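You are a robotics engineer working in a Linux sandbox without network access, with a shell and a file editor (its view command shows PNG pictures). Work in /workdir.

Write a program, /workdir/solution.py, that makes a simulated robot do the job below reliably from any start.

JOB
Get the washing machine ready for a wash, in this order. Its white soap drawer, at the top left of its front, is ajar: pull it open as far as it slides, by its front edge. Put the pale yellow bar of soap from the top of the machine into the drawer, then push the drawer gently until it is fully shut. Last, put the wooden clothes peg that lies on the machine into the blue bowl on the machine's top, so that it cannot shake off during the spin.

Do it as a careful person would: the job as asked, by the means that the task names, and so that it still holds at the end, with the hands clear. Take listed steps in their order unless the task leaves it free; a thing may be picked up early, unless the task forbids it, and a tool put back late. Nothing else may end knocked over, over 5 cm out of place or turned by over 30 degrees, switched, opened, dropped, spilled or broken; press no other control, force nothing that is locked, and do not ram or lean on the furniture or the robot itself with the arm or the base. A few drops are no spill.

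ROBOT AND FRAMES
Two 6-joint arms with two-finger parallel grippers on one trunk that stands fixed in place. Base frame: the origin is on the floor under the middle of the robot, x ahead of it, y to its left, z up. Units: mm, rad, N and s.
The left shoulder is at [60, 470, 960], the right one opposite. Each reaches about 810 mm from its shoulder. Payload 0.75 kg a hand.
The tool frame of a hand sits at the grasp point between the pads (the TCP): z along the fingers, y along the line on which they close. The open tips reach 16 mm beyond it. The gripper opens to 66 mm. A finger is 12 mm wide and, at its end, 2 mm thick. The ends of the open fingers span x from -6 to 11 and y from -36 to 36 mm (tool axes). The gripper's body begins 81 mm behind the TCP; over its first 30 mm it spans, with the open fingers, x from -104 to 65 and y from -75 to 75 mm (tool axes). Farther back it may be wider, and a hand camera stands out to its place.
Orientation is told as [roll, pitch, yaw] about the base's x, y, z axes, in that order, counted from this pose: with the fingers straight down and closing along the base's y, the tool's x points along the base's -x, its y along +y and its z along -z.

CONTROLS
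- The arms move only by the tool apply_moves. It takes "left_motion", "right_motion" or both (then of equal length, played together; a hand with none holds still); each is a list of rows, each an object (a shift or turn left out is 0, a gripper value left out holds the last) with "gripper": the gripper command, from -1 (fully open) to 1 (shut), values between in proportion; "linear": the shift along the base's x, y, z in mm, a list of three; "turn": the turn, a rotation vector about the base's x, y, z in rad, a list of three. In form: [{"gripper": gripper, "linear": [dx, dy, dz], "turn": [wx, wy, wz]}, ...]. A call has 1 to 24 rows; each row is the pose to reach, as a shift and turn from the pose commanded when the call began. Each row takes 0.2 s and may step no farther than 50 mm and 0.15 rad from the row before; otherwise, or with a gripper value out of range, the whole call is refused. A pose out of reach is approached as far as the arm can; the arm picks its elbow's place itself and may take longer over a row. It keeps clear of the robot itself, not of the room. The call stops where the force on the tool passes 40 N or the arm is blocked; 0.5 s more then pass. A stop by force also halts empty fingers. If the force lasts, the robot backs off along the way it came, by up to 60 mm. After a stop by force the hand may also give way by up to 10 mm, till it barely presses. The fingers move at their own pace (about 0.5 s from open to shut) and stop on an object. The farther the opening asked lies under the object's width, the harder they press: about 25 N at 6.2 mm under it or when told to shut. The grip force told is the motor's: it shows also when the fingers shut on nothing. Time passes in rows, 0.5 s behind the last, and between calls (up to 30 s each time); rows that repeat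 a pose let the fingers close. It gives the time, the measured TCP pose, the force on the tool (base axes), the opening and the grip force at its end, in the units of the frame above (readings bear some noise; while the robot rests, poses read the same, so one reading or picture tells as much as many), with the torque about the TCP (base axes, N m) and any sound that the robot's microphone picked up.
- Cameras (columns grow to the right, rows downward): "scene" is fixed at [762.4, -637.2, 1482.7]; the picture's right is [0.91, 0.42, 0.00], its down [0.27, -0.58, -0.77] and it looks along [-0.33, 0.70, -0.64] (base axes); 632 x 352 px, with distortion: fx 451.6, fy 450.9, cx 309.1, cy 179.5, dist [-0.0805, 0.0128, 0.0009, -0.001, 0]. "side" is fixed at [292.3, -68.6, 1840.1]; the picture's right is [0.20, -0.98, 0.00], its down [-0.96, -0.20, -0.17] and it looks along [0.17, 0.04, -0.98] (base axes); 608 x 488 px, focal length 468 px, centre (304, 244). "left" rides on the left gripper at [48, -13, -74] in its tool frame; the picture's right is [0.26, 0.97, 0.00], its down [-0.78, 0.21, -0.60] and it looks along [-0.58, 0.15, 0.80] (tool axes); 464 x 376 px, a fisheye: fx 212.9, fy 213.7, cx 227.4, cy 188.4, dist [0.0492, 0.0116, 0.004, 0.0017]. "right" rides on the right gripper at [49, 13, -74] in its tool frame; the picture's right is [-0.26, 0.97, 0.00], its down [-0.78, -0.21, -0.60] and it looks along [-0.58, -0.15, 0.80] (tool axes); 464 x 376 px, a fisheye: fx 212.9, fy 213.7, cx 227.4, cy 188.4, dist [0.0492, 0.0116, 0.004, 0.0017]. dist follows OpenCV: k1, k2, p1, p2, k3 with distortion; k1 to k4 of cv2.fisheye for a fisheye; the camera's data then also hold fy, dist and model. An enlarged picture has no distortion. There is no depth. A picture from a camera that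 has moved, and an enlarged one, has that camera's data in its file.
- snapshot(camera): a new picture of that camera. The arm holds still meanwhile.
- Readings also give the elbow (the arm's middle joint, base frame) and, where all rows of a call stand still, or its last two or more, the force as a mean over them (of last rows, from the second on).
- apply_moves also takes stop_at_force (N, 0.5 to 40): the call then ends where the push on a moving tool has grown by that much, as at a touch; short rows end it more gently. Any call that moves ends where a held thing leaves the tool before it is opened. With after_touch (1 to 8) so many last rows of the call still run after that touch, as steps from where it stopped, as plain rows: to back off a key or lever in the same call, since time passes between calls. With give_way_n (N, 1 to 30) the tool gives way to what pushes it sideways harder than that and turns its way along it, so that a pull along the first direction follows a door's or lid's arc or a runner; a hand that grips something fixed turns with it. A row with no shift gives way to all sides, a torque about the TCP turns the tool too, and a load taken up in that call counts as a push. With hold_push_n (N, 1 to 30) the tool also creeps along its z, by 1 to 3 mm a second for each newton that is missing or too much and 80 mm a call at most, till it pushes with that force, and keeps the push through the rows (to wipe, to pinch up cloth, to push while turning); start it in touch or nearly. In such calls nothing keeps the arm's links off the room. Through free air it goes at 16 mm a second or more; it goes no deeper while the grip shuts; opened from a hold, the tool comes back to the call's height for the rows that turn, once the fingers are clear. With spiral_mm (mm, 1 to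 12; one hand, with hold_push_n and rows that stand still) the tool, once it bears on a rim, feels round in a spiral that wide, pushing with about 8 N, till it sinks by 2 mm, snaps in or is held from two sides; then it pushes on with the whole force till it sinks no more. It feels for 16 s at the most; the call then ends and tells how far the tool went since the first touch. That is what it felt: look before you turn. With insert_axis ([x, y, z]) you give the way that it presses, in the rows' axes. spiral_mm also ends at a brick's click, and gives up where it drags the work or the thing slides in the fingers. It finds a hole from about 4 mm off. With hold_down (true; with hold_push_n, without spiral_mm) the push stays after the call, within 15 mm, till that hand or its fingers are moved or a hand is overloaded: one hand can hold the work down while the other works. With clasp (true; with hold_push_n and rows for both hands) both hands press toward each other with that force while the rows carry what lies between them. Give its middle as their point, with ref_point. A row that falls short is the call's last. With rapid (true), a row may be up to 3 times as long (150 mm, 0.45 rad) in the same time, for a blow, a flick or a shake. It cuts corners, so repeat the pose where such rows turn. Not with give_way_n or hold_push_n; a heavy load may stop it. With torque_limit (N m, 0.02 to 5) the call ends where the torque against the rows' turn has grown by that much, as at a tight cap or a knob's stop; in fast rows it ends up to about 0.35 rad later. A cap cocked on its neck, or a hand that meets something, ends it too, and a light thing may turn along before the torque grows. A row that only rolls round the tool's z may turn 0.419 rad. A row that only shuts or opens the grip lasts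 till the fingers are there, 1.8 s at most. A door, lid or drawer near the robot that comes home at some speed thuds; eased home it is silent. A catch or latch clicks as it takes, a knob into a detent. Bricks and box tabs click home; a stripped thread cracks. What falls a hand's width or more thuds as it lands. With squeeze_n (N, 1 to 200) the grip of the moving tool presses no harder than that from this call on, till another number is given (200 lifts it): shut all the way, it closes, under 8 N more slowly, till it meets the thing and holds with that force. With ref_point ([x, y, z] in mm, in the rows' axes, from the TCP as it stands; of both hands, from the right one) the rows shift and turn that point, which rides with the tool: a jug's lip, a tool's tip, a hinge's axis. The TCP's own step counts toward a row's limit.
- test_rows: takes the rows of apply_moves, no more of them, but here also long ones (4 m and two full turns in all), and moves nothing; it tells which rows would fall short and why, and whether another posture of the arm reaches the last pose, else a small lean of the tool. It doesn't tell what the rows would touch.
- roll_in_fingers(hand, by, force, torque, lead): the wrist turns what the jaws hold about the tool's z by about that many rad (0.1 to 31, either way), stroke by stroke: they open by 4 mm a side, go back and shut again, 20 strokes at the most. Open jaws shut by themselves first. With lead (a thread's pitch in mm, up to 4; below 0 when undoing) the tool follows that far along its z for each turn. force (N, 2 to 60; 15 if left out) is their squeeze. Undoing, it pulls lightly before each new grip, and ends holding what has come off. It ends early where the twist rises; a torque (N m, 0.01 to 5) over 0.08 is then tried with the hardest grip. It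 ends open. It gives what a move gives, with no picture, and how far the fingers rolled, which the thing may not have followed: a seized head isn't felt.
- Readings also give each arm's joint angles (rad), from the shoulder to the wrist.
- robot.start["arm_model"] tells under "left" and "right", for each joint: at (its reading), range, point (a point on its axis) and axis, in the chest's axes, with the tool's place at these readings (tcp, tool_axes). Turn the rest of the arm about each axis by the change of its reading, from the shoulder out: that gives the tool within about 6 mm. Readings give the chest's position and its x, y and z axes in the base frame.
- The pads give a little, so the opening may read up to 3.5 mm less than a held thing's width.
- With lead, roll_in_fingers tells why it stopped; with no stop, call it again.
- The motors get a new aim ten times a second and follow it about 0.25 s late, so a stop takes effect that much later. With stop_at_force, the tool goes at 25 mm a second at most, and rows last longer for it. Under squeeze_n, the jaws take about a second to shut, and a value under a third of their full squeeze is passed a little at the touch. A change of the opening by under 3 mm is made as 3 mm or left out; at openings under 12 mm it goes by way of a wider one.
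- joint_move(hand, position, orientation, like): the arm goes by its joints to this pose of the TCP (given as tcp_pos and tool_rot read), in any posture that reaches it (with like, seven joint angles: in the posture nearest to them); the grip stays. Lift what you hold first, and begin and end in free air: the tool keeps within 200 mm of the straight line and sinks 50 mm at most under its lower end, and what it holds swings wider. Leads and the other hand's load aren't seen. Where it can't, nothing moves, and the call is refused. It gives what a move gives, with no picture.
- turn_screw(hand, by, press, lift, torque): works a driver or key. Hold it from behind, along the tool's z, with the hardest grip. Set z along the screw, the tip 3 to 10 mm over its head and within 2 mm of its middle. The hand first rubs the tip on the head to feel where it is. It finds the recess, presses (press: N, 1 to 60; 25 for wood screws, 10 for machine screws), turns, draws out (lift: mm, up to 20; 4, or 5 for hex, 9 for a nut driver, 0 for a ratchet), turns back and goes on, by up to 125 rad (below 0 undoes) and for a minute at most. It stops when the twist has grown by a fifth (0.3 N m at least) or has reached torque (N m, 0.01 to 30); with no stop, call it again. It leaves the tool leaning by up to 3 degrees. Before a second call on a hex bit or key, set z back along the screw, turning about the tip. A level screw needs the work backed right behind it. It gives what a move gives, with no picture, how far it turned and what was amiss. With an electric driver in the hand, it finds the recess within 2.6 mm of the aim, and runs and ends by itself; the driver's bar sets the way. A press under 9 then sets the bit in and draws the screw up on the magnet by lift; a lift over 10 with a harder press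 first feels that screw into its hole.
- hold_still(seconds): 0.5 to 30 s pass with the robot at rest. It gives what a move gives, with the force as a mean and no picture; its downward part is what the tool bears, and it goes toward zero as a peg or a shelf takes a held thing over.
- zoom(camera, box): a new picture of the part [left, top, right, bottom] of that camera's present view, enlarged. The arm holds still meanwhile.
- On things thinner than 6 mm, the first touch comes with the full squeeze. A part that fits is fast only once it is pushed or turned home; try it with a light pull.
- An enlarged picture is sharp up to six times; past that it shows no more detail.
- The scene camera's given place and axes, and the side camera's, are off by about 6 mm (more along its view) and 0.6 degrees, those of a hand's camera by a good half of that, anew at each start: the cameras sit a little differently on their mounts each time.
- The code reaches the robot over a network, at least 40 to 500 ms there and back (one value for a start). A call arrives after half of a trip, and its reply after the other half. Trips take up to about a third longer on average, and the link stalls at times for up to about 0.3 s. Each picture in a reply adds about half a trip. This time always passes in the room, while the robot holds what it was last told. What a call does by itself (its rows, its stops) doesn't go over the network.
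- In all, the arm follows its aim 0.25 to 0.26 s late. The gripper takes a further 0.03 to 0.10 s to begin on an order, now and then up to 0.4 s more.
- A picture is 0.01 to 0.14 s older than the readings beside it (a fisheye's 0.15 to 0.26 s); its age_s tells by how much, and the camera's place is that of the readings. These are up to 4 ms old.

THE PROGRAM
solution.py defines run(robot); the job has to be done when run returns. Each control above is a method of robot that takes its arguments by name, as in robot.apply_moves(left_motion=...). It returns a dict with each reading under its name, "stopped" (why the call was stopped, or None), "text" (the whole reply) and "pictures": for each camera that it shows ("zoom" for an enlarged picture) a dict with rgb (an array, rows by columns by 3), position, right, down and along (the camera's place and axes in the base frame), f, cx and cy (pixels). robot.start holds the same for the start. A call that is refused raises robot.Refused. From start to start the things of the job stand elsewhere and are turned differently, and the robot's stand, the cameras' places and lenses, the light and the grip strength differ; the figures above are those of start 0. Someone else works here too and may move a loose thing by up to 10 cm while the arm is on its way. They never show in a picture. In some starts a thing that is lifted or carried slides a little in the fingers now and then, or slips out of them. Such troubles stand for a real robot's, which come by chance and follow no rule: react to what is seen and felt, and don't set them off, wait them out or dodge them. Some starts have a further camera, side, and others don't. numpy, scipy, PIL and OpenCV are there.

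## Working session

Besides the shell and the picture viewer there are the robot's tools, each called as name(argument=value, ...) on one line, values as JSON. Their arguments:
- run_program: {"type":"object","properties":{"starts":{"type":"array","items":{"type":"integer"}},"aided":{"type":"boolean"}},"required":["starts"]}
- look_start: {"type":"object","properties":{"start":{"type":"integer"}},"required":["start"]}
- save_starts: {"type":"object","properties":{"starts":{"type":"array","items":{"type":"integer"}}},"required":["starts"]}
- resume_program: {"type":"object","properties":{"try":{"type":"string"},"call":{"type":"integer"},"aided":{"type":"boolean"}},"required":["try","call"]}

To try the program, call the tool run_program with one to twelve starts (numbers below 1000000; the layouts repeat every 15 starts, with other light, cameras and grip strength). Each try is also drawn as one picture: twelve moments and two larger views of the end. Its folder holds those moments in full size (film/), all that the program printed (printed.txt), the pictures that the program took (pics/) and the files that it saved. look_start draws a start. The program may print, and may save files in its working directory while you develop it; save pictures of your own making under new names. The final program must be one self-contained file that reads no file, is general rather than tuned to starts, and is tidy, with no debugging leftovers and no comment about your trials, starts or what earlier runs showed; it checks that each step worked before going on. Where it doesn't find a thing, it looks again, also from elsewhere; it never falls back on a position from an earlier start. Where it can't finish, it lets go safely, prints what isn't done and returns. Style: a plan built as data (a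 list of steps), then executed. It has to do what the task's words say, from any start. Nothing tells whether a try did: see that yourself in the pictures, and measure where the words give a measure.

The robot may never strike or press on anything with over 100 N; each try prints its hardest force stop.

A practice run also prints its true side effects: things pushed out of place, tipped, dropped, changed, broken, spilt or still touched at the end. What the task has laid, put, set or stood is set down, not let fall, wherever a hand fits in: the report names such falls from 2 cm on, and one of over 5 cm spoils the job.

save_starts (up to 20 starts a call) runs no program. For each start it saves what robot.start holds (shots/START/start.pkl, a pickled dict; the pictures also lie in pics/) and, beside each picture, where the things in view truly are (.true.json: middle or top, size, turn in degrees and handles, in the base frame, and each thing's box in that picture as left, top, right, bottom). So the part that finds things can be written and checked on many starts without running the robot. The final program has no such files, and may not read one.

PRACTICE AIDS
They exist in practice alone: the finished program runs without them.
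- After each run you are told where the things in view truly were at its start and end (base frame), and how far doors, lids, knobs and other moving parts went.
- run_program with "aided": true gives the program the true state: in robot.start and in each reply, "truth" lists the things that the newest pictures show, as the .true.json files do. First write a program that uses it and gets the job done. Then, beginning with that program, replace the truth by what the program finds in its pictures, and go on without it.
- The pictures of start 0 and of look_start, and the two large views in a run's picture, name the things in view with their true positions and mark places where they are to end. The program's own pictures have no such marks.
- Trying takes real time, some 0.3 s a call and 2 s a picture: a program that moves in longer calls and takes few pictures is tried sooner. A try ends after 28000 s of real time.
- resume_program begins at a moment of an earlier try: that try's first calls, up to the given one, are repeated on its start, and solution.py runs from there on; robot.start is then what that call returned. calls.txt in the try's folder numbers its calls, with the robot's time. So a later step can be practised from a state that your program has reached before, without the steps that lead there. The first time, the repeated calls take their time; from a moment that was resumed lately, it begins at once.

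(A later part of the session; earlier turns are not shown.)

run_program(starts=[225,226,227,228,229,230,231,232,233,237,238,239])

```text
start 225: the program ran to its end; ended at 263 s after 137 calls; force stops 0; side effects: none; picture: runs/042_start225/film.png
truly, at the start (base frame, mm): washing machine soap drawer middle [557.0, 56.0, 770.0], slid to 40.0 (shut 0.0, open 200.0); home-made soap bar middle [643.0, 101.0, 867.0], turned -54.0 degrees; clothes peg middle [569.0, -83.0, 855.0], turned 77.0 degrees; bowl middle [694.0, -84.0, 877.0], turned -35.0 degrees; washing machine program dial middle [506.0, -125.0, 776.0], turned to -0.0 degrees (shut 0.0, open 315.0)
truly, at the end (base frame, mm): washing machine soap drawer middle [597.0, 56.0, 770.0], slid to 0.0 (shut 0.0, open 200.0); home-made soap bar middle [611.0, 95.0, 758.0], turned 90.0 degrees; clothes peg middle [695.0, -85.0, 865.0], turned 31.0 degrees; bowl middle [692.0, -85.0, 877.0], turned -35.0 degrees
truly, parts that move: washing machine soap drawer slides from 0 (shut) to 200 (open) mm: 40 at the start, -0 to 200 on the way, 0 at the end; washing machine program dial turns from 0 (shut) to 315 (open) degrees: -0 at the start, -0 to -0 on the way, -0 at the end; iron heat dial turns from 0 (shut) to 270 (open) degrees: 0 at the start, 0 to 0 on the way, 0 at the end; washing machine door turns from 0 (shut) to 130 (open) degrees: 0 at the start, 0 to 0 on the way, 0 at the end; washing machine power button slides from 0 (shut) to 2 (open) mm: -0 at the start, -0 to -0 on the way, -0 at the end; washing machine start button slides from 0 (shut) to 2 (open) mm: -0 at the start, -0 to -0 on the way, -0 at the end
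done: find the machine and the things on it
done: pull the soap drawer fully open
done: put the soap into the drawer
done: push the drawer shut
done: put the peg into the bowl

start 226: the program ran to its end; ended at 262 s after 125 calls; force stops 0; side effects: none; picture: runs/042_start226/film.png
truly, at the start (base frame, mm): washing machine soap drawer middle [461.0, 44.0, 770.0], slid to 40.0 (shut 0.0, open 200.0); home-made soap bar middle [580.0, 98.0, 867.0], turned -37.0 degrees; clothes peg middle [586.0, 176.0, 855.0], turned 124.0 degrees; bowl middle [649.0, -17.0, 877.0], turned 53.0 degrees; washing machine program dial middle [552.0, -120.0, 776.0], turned to -0.0 degrees (shut 0.0, open 315.0)
truly, at the end (base frame, mm): washing machine soap drawer middle [489.0, 73.0, 770.0], slid to 0.0 (shut 0.0, open 200.0); home-made soap bar middle [478.0, 126.0, 758.0], turned -45.0 degrees; clothes peg middle [655.0, -10.0, 865.0], turned -139.0 degrees; bowl middle [651.0, -16.0, 877.0], turned 54.0 degrees
truly, parts that move: washing machine soap drawer slides from 0 (shut) to 200 (open) mm: 40 at the start, 0 to 200 on the way, 0 at the end; washing machine program dial turns from 0 (shut) to 315 (open) degrees: -0 at the start, -0 to -0 on the way, -0 at the end; washing machine power button slides from 0 (shut) to 2 (open) mm: -0 at the start, -0 to -0 on the way, -0 at the end; iron heat dial turns from 0 (shut) to 270 (open) degrees: 0 at the start, 0 to 0 on the way, 0 at the end; washing machine door turns from 0 (shut) to 130 (open) degrees: 0 at the start, 0 to 0 on the way, 0 at the end; washing machine start button slides from 0 (shut) to 2 (open) mm: -0 at the start, -0 to -0 on the way, -0 at the end
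done: find the machine and the things on it
done: pull the soap drawer fully open
done: put the soap into the drawer
done: push the drawer shut
done: put the peg into the bowl

start 227: the program ran to its end; ended at 204 s after 106 calls; force stops 0; side effects: none; picture: runs/042_start227/film.png
truly, at the start (base frame, mm): washing machine soap drawer middle [507.0, 106.0, 770.0], slid to 40.0 (shut 0.0, open 200.0); home-made soap bar middle [597.0, 79.0, 867.0], turned 131.0 degrees; clothes peg middle [597.0, -86.0, 855.0], turned 28.0 degrees; bowl middle [578.0, -241.0, 877.0], turned -16.0 degrees; washing machine program dial middle [456.0, -75.0, 776.0], turned to -0.0 degrees (shut 0.0, open 315.0); washing machine power button middle [464.0, -230.0, 760.0], slid to -0.0 (shut 0.0, open 2.0); washing machine start button middle [464.0, -335.0, 760.0], slid to -0.0 (shut 0.0, open 2.0)
truly, at the end (base frame, mm): washing machine soap drawer middle [547.0, 106.0, 770.0], slid to 0.0 (shut 0.0, open 200.0); home-made soap bar middle [559.0, 151.0, 758.0], turned 90.0 degrees; clothes peg middle [577.0, -241.0, 865.0], turned 23.0 degrees; bowl middle [579.0, -241.0, 877.0], turned -16.0 degrees; clay cup middle [581.0, -539.0, 915.0], turned 43.0 degrees; washing machine start button middle [464.0, -335.0, 760.0], slid to -0.0 (shut 0.0, open 2.0)
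truly, parts that move: washing machine soap drawer slides from 0 (shut) to 200 (open) mm: 40 at the start, 0 to 200 on the way, 0 at the end; washing machine program dial turns from 0 (shut) to 315 (open) degrees: -0 at the start, -0 to -0 on the way, -0 at the end; washing machine power button slides from 0 (shut) to 2 (open) mm: -0 at the start, -0 to -0 on the way, -0 at the end; washing machine start button slides from 0 (shut) to 2 (open) mm: -0 at the start, -0 to -0 on the way, -0 at the end; washing machine door turns from 0 (shut) to 130 (open) degrees: 0 at the start, 0 to 0 on the way, 0 at the end; iron heat dial turns from 0 (shut) to 270 (open) degrees: 0 at the start, 0 to 0 on the way, 0 at the end; kettle switch turns from 0 (shut) to 14 (open) degrees: 0 at the start, 0 to 0 on the way, 0 at the end; kettle lid turns from 0 (shut) to 82 (open) degrees: -0 at the start, -0 to -0 on the way, -0 at the end
done: find the machine and the things on it
done: pull the soap drawer fully open
done: put the soap into the drawer
done: push the drawer shut
done: put the peg into the bowl

start 228: the program ran to its end; ended at 237 s after 107 calls; force stops 0; side effects: none; picture: runs/042_start228/film.png
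truly, at the start (base frame, mm): washing machine soap drawer middle [507.0, 56.0, 770.0], slid to 40.0 (shut 0.0, open 200.0); home-made soap bar middle [579.0, 87.0, 867.0], turned 23.0 degrees; clothes peg middle [508.0, -80.0, 855.0], turned -6.0 degrees; bowl middle [617.0, -312.0, 877.0], turned -174.0 degrees; washing machine program dial middle [456.0, -125.0, 776.0], turned to -0.0 degrees (shut 0.0, open 315.0); washing machine power button middle [464.0, -280.0, 760.0], slid to -0.0 (shut 0.0, open 2.0)
truly, at the end (base frame, mm): washing machine soap drawer middle [547.0, 56.0, 770.0], slid to 0.0 (shut 0.0, open 200.0); clothes peg middle [613.0, -316.0, 865.0], turned 62.0 degrees; bowl middle [618.0, -311.0, 877.0], turned -175.0 degrees; washing machine start button middle [464.0, -385.0, 760.0], slid to -0.0 (shut 0.0, open 2.0); washing machine power button middle [464.0, -280.0, 760.0], slid to -0.0 (shut 0.0, open 2.0); clay cup middle [581.0, -590.0, 915.0], turned 43.0 degrees
truly, parts that move: washing machine soap drawer slides from 0 (shut) to 200 (open) mm: 40 at the start, -0 to 200 on the way, 0 at the end; washing machine program dial turns from 0 (shut) to 315 (open) degrees: -0 at the start, -0 to -0 on the way, -0 at the end; washing machine power button slides from 0 (shut) to 2 (open) mm: -0 at the start, -0 to -0 on the way, -0 at the end; washing machine start button slides from 0 (shut) to 2 (open) mm: -0 at the start, -0 to -0 on the way, -0 at the end; iron heat dial turns from 0 (shut) to 270 (open) degrees: 0 at the start, 0 to 0 on the way, 0 at the end; washing machine door turns from 0 (shut) to 130 (open) degrees: 0 at the start, 0 to 0 on the way, 0 at the end; kettle switch turns from 0 (shut) to 14 (open) degrees: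 0 at the start, 0 to 0 on the way, 0 at the end; kettle lid turns from 0 (shut) to 82 (open) degrees: -0 at the start, -0 to -0 on the way, -0 at the end
done: find the machine and the things on it
done: pull the soap drawer fully open
done: put the soap into the drawer
done: push the drawer shut
done: put the peg into the bowl

start 229: the program ran to its end; ended at 288 s after 135 calls; force stops 0; side effects: none; picture: runs/042_start229/film.png
truly, at the start (base frame, mm): washing machine soap drawer middle [507.0, 156.0, 770.0], slid to 40.0 (shut 0.0, open 200.0); home-made soap bar middle [645.0, 119.0, 867.0], turned -41.0 degrees; clothes peg middle [521.0, 85.0, 855.0], turned 140.0 degrees; bowl middle [587.0, -114.0, 877.0], turned -146.0 degrees; washing machine program dial middle [456.0, -25.0, 776.0], turned to -0.0 degrees (shut 0.0, open 315.0); washing machine power button middle [464.0, -180.0, 760.0], slid to -0.0 (shut 0.0, open 2.0); washing machine start button middle [464.0, -285.0, 760.0], slid to -0.0 (shut 0.0, open 2.0)
truly, at the end (base frame, mm): washing machine soap drawer middle [547.0, 156.0, 770.0], slid to 0.0 (shut 0.0, open 200.0); home-made soap bar middle [559.0, 199.0, 758.0], turned 90.0 degrees; clothes peg middle [593.0, -117.0, 865.0], turned -138.0 degrees; bowl middle [587.0, -114.0, 877.0], turned -146.0 degrees; clay cup middle [581.0, -489.0, 915.0], turned 43.0 degrees; washing machine start button middle [464.0, -285.0, 760.0], slid to -0.0 (shut 0.0, open 2.0)
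truly, parts that move: washing machine soap drawer slides from 0 (shut) to 200 (open) mm: 40 at the start, -0 to 200 on the way, 0 at the end; washing machine program dial turns from 0 (shut) to 315 (open) degrees: -0 at the start, -0 to -0 on the way, -0 at the end; washing machine power button slides from 0 (shut) to 2 (open) mm: -0 at the start, -0 to -0 on the way, -0 at the end; washing machine start button slides from 0 (shut) to 2 (open) mm: -0 at the start, -0 to -0 on the way, -0 at the end; washing machine door turns from 0 (shut) to 130 (open) degrees: 0 at the start, 0 to 0 on the way, 0 at the end; iron heat dial turns from 0 (shut) to 270 (open) degrees: 0 at the start, 0 to 0 on the way, 0 at the end
done: find the machine and the things on it
done: pull the soap drawer fully open
done: put the soap into the drawer
done: push the drawer shut
done: put the peg into the bowl

start 230: the program ran to its end; ended at 235 s after 122 calls; force stops 1, the hardest at 40 N; side effects: none; picture: runs/042_start230/film.png
truly, at the start (base frame, mm): washing machine soap drawer middle [507.0, 56.0, 770.0], slid to 40.0 (shut 0.0, open 200.0); home-made soap bar middle [629.0, -51.0, 867.0], turned 7.0 degrees; clothes peg middle [521.0, -71.0, 855.0], turned -178.0 degrees; bowl middle [558.0, -264.0, 877.0], turned 63.0 degrees; washing machine program dial middle [456.0, -125.0, 776.0], turned to -0.0 degrees (shut 0.0, open 315.0)
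truly, at the end (base frame, mm): washing machine soap drawer middle [547.0, 56.0, 770.0], slid to 0.0 (shut 0.0, open 200.0); home-made soap bar middle [558.0, 96.0, 758.0], turned 90.0 degrees; clothes peg middle [555.0, -265.0, 865.0], turned -156.0 degrees; bowl middle [558.0, -264.0, 877.0], turned 63.0 degrees; washing machine start button middle [464.0, -385.0, 760.0], slid to -0.0 (shut 0.0, open 2.0); washing machine power button middle [464.0, -280.0, 760.0], slid to -0.0 (shut 0.0, open 2.0); clay cup middle [581.0, -590.0, 915.0], turned 43.0 degrees
truly, parts that move: washing machine soap drawer slides from 0 (shut) to 200 (open) mm: 40 at the start, 0 to 200 on the way, 0 at the end; washing machine program dial turns from 0 (shut) to 315 (open) degrees: -0 at the start, -0 to -0 on the way, -0 at the end; washing machine start button slides from 0 (shut) to 2 (open) mm: -0 at the start, -0 to -0 on the way, -0 at the end; washing machine power button slides from 0 (shut) to 2 (open) mm: -0 at the start, -0 to -0 on the way, -0 at the end; washing machine door turns from 0 (shut) to 130 (open) degrees: 0 at the start, 0 to 0 on the way, 0 at the end; iron heat dial turns from 0 (shut) to 270 (open) degrees: 0 at the start, 0 to 0 on the way, 0 at the end; kettle switch turns from 0 (shut) to 14 (open) degrees: 0 at the start, 0 to 0 on the way, 0 at the end
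done: find the machine and the things on it
done: pull the soap drawer fully open
done: put the soap into the drawer
done: push the drawer shut
done: put the peg into the bowl

start 231: the program ran to its end; ended at 226 s after 98 calls; force stops 0; side effects: none; picture: runs/042_start231/film.png
truly, at the start (base frame, mm): washing machine soap drawer middle [507.0, 106.0, 770.0], slid to 40.0 (shut 0.0, open 200.0); home-made soap bar middle [501.0, 123.0, 867.0], turned -146.0 degrees; clothes peg middle [538.0, 38.0, 855.0], turned 19.0 degrees; bowl middle [591.0, -140.0, 877.0], turned 125.0 degrees; washing machine program dial middle [456.0, -75.0, 776.0], turned to -0.0 degrees (shut 0.0, open 315.0)
truly, at the end (base frame, mm): washing machine soap drawer middle [547.0, 106.0, 770.0], slid to -0.0 (shut 0.0, open 200.0); home-made soap bar middle [560.0, 150.0, 758.0], turned 90.0 degrees; clothes peg middle [591.0, -142.0, 865.0], turned 33.0 degrees; bowl middle [592.0, -139.0, 877.0], turned 125.0 degrees; clay cup middle [581.0, -540.0, 915.0], turned 43.0 degrees; washing machine start button middle [464.0, -335.0, 760.0], slid to -0.0 (shut 0.0, open 2.0)
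truly, parts that move: washing machine soap drawer slides from 0 (shut) to 200 (open) mm: 40 at the start, -0 to 200 on the way, -0 at the end; washing machine program dial turns from 0 (shut) to 315 (open) degrees: -0 at the start, -0 to -0 on the way, -0 at the end; washing machine start button slides from 0 (shut) to 2 (open) mm: -0 at the start, -0 to -0 on the way, -0 at the end; washing machine power button slides from 0 (shut) to 2 (open) mm: -0 at the start, -0 to -0 on the way, -0 at the end; iron heat dial turns from 0 (shut) to 270 (open) degrees: 0 at the start, 0 to 0 on the way, 0 at the end; washing machine door turns from 0 (shut) to 130 (open) degrees: 0 at the start, 0 to 0 on the way, 0 at the end
done: find the machine and the things on it
done: pull the soap drawer fully open
done: put the soap into the drawer
done: push the drawer shut
done: put the peg into the bowl

start 232: the program ran to its end; ended at 215 s after 110 calls; force stops 0; side effects: none; picture: runs/042_start232/film.png
truly, at the start (base frame, mm): washing machine soap drawer middle [507.0, 56.0, 770.0], slid to 40.0 (shut 0.0, open 200.0); home-made soap bar middle [684.0, 93.0, 867.0], turned -44.0 degrees; clothes peg middle [509.0, -70.0, 855.0], turned -140.0 degrees; bowl middle [626.0, -281.0, 877.0], turned 118.0 degrees; washing machine program dial middle [456.0, -125.0, 776.0], turned to -0.0 degrees (shut 0.0, open 315.0)
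truly, at the end (base frame, mm): washing machine soap drawer middle [547.0, 56.0, 770.0], slid to -0.0 (shut 0.0, open 200.0); home-made soap bar middle [559.0, 100.0, 758.0], turned -90.0 degrees; clothes peg middle [634.0, -279.0, 865.0], turned -162.0 degrees; bowl middle [627.0, -281.0, 877.0], turned 119.0 degrees; washing machine start button middle [464.0, -385.0, 760.0], slid to -0.0 (shut 0.0, open 2.0); washing machine power button middle [464.0, -280.0, 760.0], slid to -0.0 (shut 0.0, open 2.0); clay cup middle [581.0, -589.0, 915.0], turned 43.0 degrees
truly, parts that move: washing machine soap drawer slides from 0 (shut) to 200 (open) mm: 40 at the start, -0 to 200 on the way, -0 at the end; washing machine program dial turns from 0 (shut) to 315 (open) degrees: -0 at the start, -0 to -0 on the way, -0 at the end; washing machine start button slides from 0 (shut) to 2 (open) mm: -0 at the start, -0 to -0 on the way, -0 at the end; washing machine power button slides from 0 (shut) to 2 (open) mm: -0 at the start, -0 to -0 on the way, -0 at the end; washing machine door turns from 0 (shut) to 130 (open) degrees: 0 at the start, 0 to 0 on the way, 0 at the end; iron heat dial turns from 0 (shut) to 270 (open) degrees: 0 at the start, 0 to 0 on the way, 0 at the end; kettle switch turns from 0 (shut) to 14 (open) degrees: 0 at the start, 0 to 0 on the way, 0 at the end
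done: find the machine and the things on it
done: pull the soap drawer fully open
done: put the soap into the drawer
done: push the drawer shut
done: put the peg into the bowl

start 233: the program ran to its end; ended at 201 s after 96 calls; force stops 0; side effects: none; picture: runs/042_start233/film.png
truly, at the start (base frame, mm): washing machine soap drawer middle [507.0, 56.0, 770.0], slid to 40.0 (shut 0.0, open 200.0); home-made soap bar middle [498.0, 20.0, 867.0], turned -148.0 degrees; clothes peg middle [518.0, -147.0, 855.0], turned 179.0 degrees; bowl middle [715.0, -141.0, 877.0], turned 43.0 degrees; washing machine program dial middle [456.0, -125.0, 776.0], turned to -0.0 degrees (shut 0.0, open 315.0)
truly, at the end (base frame, mm): washing machine soap drawer middle [547.0, 56.0, 770.0], slid to -0.0 (shut 0.0, open 200.0); home-made soap bar middle [579.0, 98.0, 758.0], turned -90.0 degrees; clothes peg middle [720.0, -139.0, 865.0], turned -149.0 degrees; bowl middle [715.0, -142.0, 877.0], turned 42.0 degrees; washing machine start button middle [464.0, -385.0, 760.0], slid to -0.0 (shut 0.0, open 2.0); clay cup middle [581.0, -589.0, 915.0], turned 43.0 degrees; washing machine power button middle [464.0, -280.0, 760.0], slid to -0.0 (shut 0.0, open 2.0)
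truly, parts that move: washing machine soap drawer slides from 0 (shut) to 200 (open) mm: 40 at the start, -0 to 200 on the way, -0 at the end; washing machine program dial turns from 0 (shut) to 315 (open) degrees: -0 at the start, -0 to -0 on the way, -0 at the end; washing machine start button slides from 0 (shut) to 2 (open) mm: -0 at the start, -0 to -0 on the way, -0 at the end; washing machine power button slides from 0 (shut) to 2 (open) mm: -0 at the start, -0 to -0 on the way, -0 at the end; washing machine door turns from 0 (shut) to 130 (open) degrees: 0 at the start, 0 to 0 on the way, 0 at the end; iron heat dial turns from 0 (shut) to 270 (open) degrees: 0 at the start, 0 to 0 on the way, 0 at the end
done: find the machine and the things on it
done: pull the soap drawer fully open
done: put the soap into the drawer
done: push the drawer shut
done: put the peg into the bowl

start 237: the program ran to its end; ended at 243 s after 117 calls; force stops 0; side effects: none; picture: runs/042_start237/film.png
truly, at the start (base frame, mm): washing machine soap drawer middle [461.0, 44.0, 770.0], slid to 40.0 (shut 0.0, open 200.0); home-made soap bar middle [618.0, 173.0, 867.0], turned 5.0 degrees; clothes peg middle [522.0, -11.0, 855.0], turned -6.0 degrees; bowl middle [692.0, -72.0, 877.0], turned -77.0 degrees; washing machine program dial middle [552.0, -120.0, 776.0], turned to -0.0 degrees (shut 0.0, open 315.0)
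truly, at the end (base frame, mm): washing machine soap drawer middle [489.0, 73.0, 770.0], slid to -0.0 (shut 0.0, open 200.0); home-made soap bar middle [481.0, 123.0, 758.0], turned 136.0 degrees; clothes peg middle [694.0, -73.0, 865.0], turned 34.0 degrees; bowl middle [690.0, -73.0, 877.0], turned -75.0 degrees
truly, parts that move: washing machine soap drawer slides from 0 (shut) to 200 (open) mm: 40 at the start, 0 to 200 on the way, -0 at the end; washing machine program dial turns from 0 (shut) to 315 (open) degrees: -0 at the start, -0 to -0 on the way, -0 at the end; washing machine door turns from 0 (shut) to 130 (open) degrees: 0 at the start, 0 to 0 on the way, 0 at the end; iron heat dial turns from 0 (shut) to 270 (open) degrees: 0 at the start, 0 to 0 on the way, 0 at the end; washing machine power button slides from 0 (shut) to 2 (open) mm: -0 at the start, -0 to -0 on the way, -0 at the end
done: find the machine and the things on it
done: pull the soap drawer fully open
done: put the soap into the drawer
done: push the drawer shut
done: put the peg into the bowl

start 238: the program ran to its end; ended at 293 s after 139 calls; force stops 0; side effects: none; picture: runs/042_start238/film.png
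truly, at the start (base frame, mm): washing machine soap drawer middle [507.0, 106.0, 770.0], slid to 40.0 (shut 0.0, open 200.0); home-made soap bar middle [540.0, -18.0, 867.0], turned 51.0 degrees; clothes peg middle [558.0, -162.0, 855.0], turned 57.0 degrees; bowl middle [723.0, -240.0, 877.0], turned -176.0 degrees; washing machine program dial middle [456.0, -75.0, 776.0], turned to -0.0 degrees (shut 0.0, open 315.0); washing machine power button middle [464.0, -230.0, 760.0], slid to -0.0 (shut 0.0, open 2.0)
truly, at the end (base frame, mm): washing machine soap drawer middle [547.0, 106.0, 770.0], slid to 0.0 (shut 0.0, open 200.0); home-made soap bar middle [558.0, 148.0, 758.0], turned 90.0 degrees; clothes peg middle [727.0, -236.0, 865.0], turned 20.0 degrees; bowl middle [723.0, -240.0, 877.0], turned -176.0 degrees; clay cup middle [581.0, -540.0, 915.0], turned 43.0 degrees; washing machine start button middle [464.0, -335.0, 760.0], slid to -0.0 (shut 0.0, open 2.0)
truly, parts that move: washing machine soap drawer slides from 0 (shut) to 200 (open) mm: 40 at the start, 0 to 200 on the way, 0 at the end; washing machine program dial turns from 0 (shut) to 315 (open) degrees: -0 at the start, -0 to -0 on the way, -0 at the end; washing machine power button slides from 0 (shut) to 2 (open) mm: -0 at the start, -0 to -0 on the way, -0 at the end; washing machine start button slides from 0 (shut) to 2 (open) mm: -0 at the start, -0 to -0 on the way, -0 at the end; washing machine door turns from 0 (shut) to 130 (open) degrees: 0 at the start, 0 to 0 on the way, 0 at the end; iron heat dial turns from 0 (shut) to 270 (open) degrees: 0 at the start, 0 to 0 on the way, 0 at the end; kettle switch turns from 0 (shut) to 14 (open) degrees: 0 at the start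, 0 to 0 on the way, 0 at the end; kettle lid turns from 0 (shut) to 82 (open) degrees: -0 at the start, -0 to -0 on the way, -0 at the end
done: find the machine and the things on it
done: pull the soap drawer fully open
done: put the soap into the drawer
done: push the drawer shut
done: put the peg into the bowl

start 239: the program ran to its end; ended at 212 s after 100 calls; force stops 1, the hardest at 40 N; side effects: none; picture: runs/042_start239/film.png
truly, at the start (base frame, mm): washing machine soap drawer middle [461.0, 115.0, 770.0], slid to 40.0 (shut 0.0, open 200.0); home-made soap bar middle [544.0, 276.0, 867.0], turned -143.0 degrees; clothes peg middle [518.0, 132.0, 855.0], turned -150.0 degrees; bowl middle [670.0, 62.0, 877.0], turned -146.0 degrees; washing machine program dial middle [552.0, -49.0, 776.0], turned to -0.0 degrees (shut 0.0, open 315.0); iron heat dial middle [760.0, 301.0, 929.0], turned to 0.0 degrees (shut 0.0, open 270.0); iron middle [750.0, 311.0, 926.0], turned -45.0 degrees
truly, at the end (base frame, mm): washing machine soap drawer middle [489.0, 143.0, 770.0], slid to -0.0 (shut 0.0, open 200.0); home-made soap bar middle [482.0, 195.0, 758.0], turned -44.0 degrees; clothes peg middle [678.0, 56.0, 865.0], turned 144.0 degrees; bowl middle [671.0, 61.0, 877.0], turned -146.0 degrees
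truly, parts that move: washing machine soap drawer slides from 0 (shut) to 200 (open) mm: 40 at the start, -0 to 200 on the way, -0 at the end; washing machine program dial turns from 0 (shut) to 315 (open) degrees: -0 at the start, -0 to -0 on the way, -0 at the end; iron heat dial turns from 0 (shut) to 270 (open) degrees: 0 at the start, 0 to 0 on the way, 0 at the end; washing machine power button slides from 0 (shut) to 2 (open) mm: -0 at the start, -0 to -0 on the way, -0 at the end; washing machine door turns from 0 (shut) to 130 (open) degrees: 0 at the start, 0 to 0 on the way, 0 at the end; washing machine start button slides from 0 (shut) to 2 (open) mm: -0 at the start, -0 to -0 on the way, -0 at the end
done: find the machine and the things on it
done: pull the soap drawer fully open
done: put the soap into the drawer
done: push the drawer shut
done: put the peg into the bowl
```

```bash
cd /workdir; md5sum solution.py solution_v1.py runs/042_start228/solution.py runs/031_start210/solution.py; wc -l solution.py; awk 'length > 120' solution.py | wc -l; echo "-- leftovers:"; grep -nE "open\(|pickle|truth|SPY|INJECT|debug|TODO|start [0-9]|layout|imwrite|sleep" solution.py; echo "-- imports:"; grep -nE "^(import|from) " solution.py; python3 -m pyflakes solution.py 2>&1 | head; echo "-- tries with retries:"; grep -L "^done: put the peg" runs/03[12]_*/printed.txt runs/042_*/printed.txt; grep -v "^done" runs/042_*/printed.txt; ls runs/042_start228/pics | grep png | tr '\n' ' '
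```

```text
7085d006fbf76c6d21d88cdac25fe858  solution.py
7085d006fbf76c6d21d88cdac25fe858  solution_v1.py
7085d006fbf76c6d21d88cdac25fe858  runs/042_start228/solution.py
7085d006fbf76c6d21d88cdac25fe858  runs/031_start210/solution.py
1594 solution.py
0
-- leftovers:
-- imports:
9:from collections import namedtuple
10:from copy import copy
11:from itertools import product
13:import cv2
14:import numpy as np
15:from scipy.ndimage import map_coordinates
16:from scipy.spatial.transform import Rotation
python3.13: No module named pyflakes
-- tries with retries:
runs/032_start222/printed.txt
000_left.png 000_right.png 000_scene.png 000_side.png 004_scene.png 005_right.png 006_left.png 007_side.png 010_left.png 013_left.png 037_left.png 040_left.png 042_left.png 049_left.png 053_left.png 065_left.png 068_left.png 091_left.png 095_right.png 099_right.png 100_scene.png 101_right.png 102_left.png 103_side.png 110_right.png 113_right.png 119_right.png 124_right.png 132_right.png 
```

View /workdir/runs/042_start228/film.png

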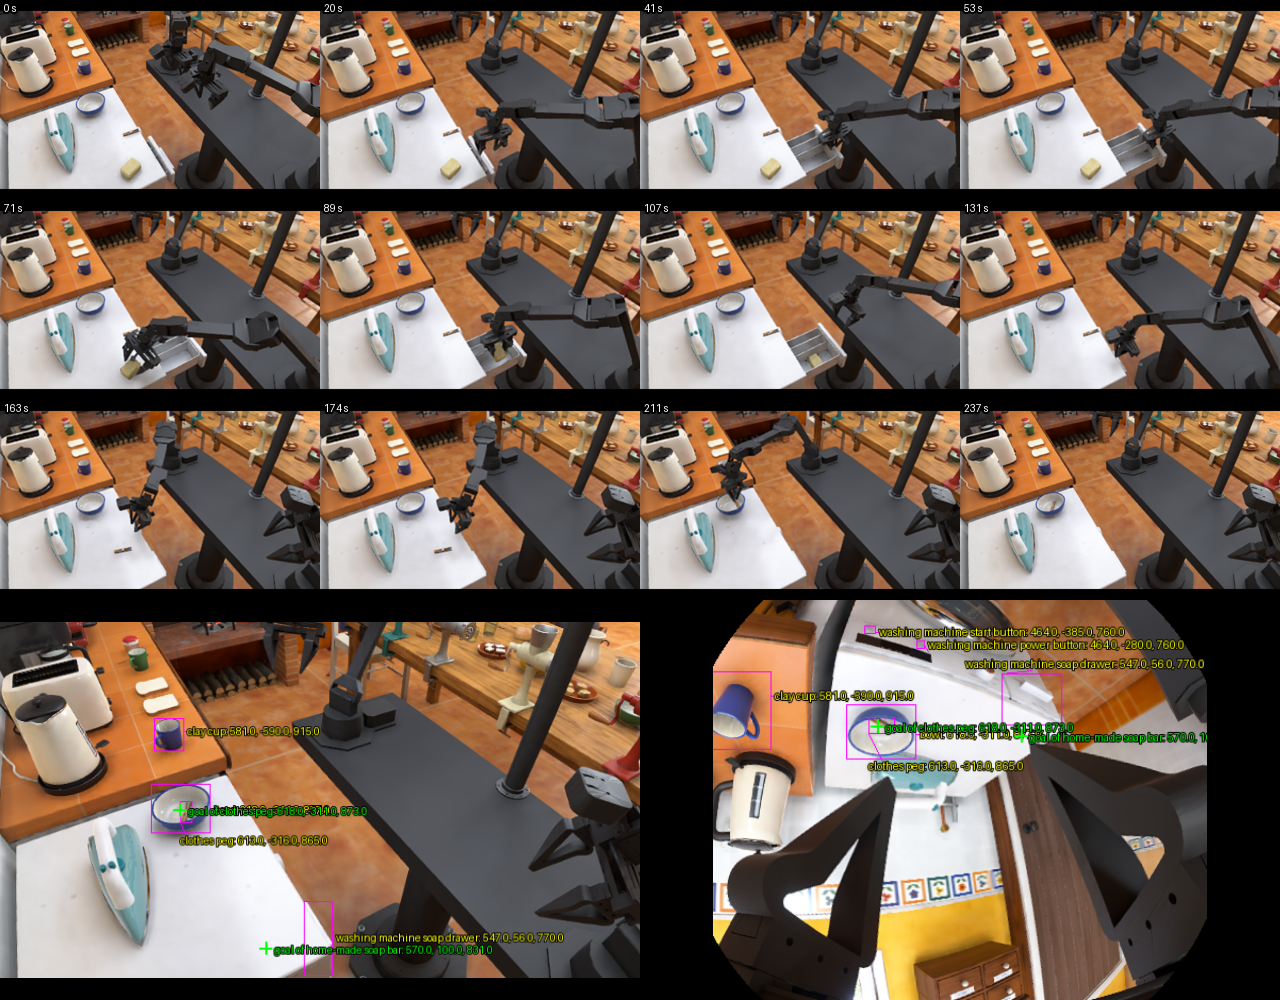

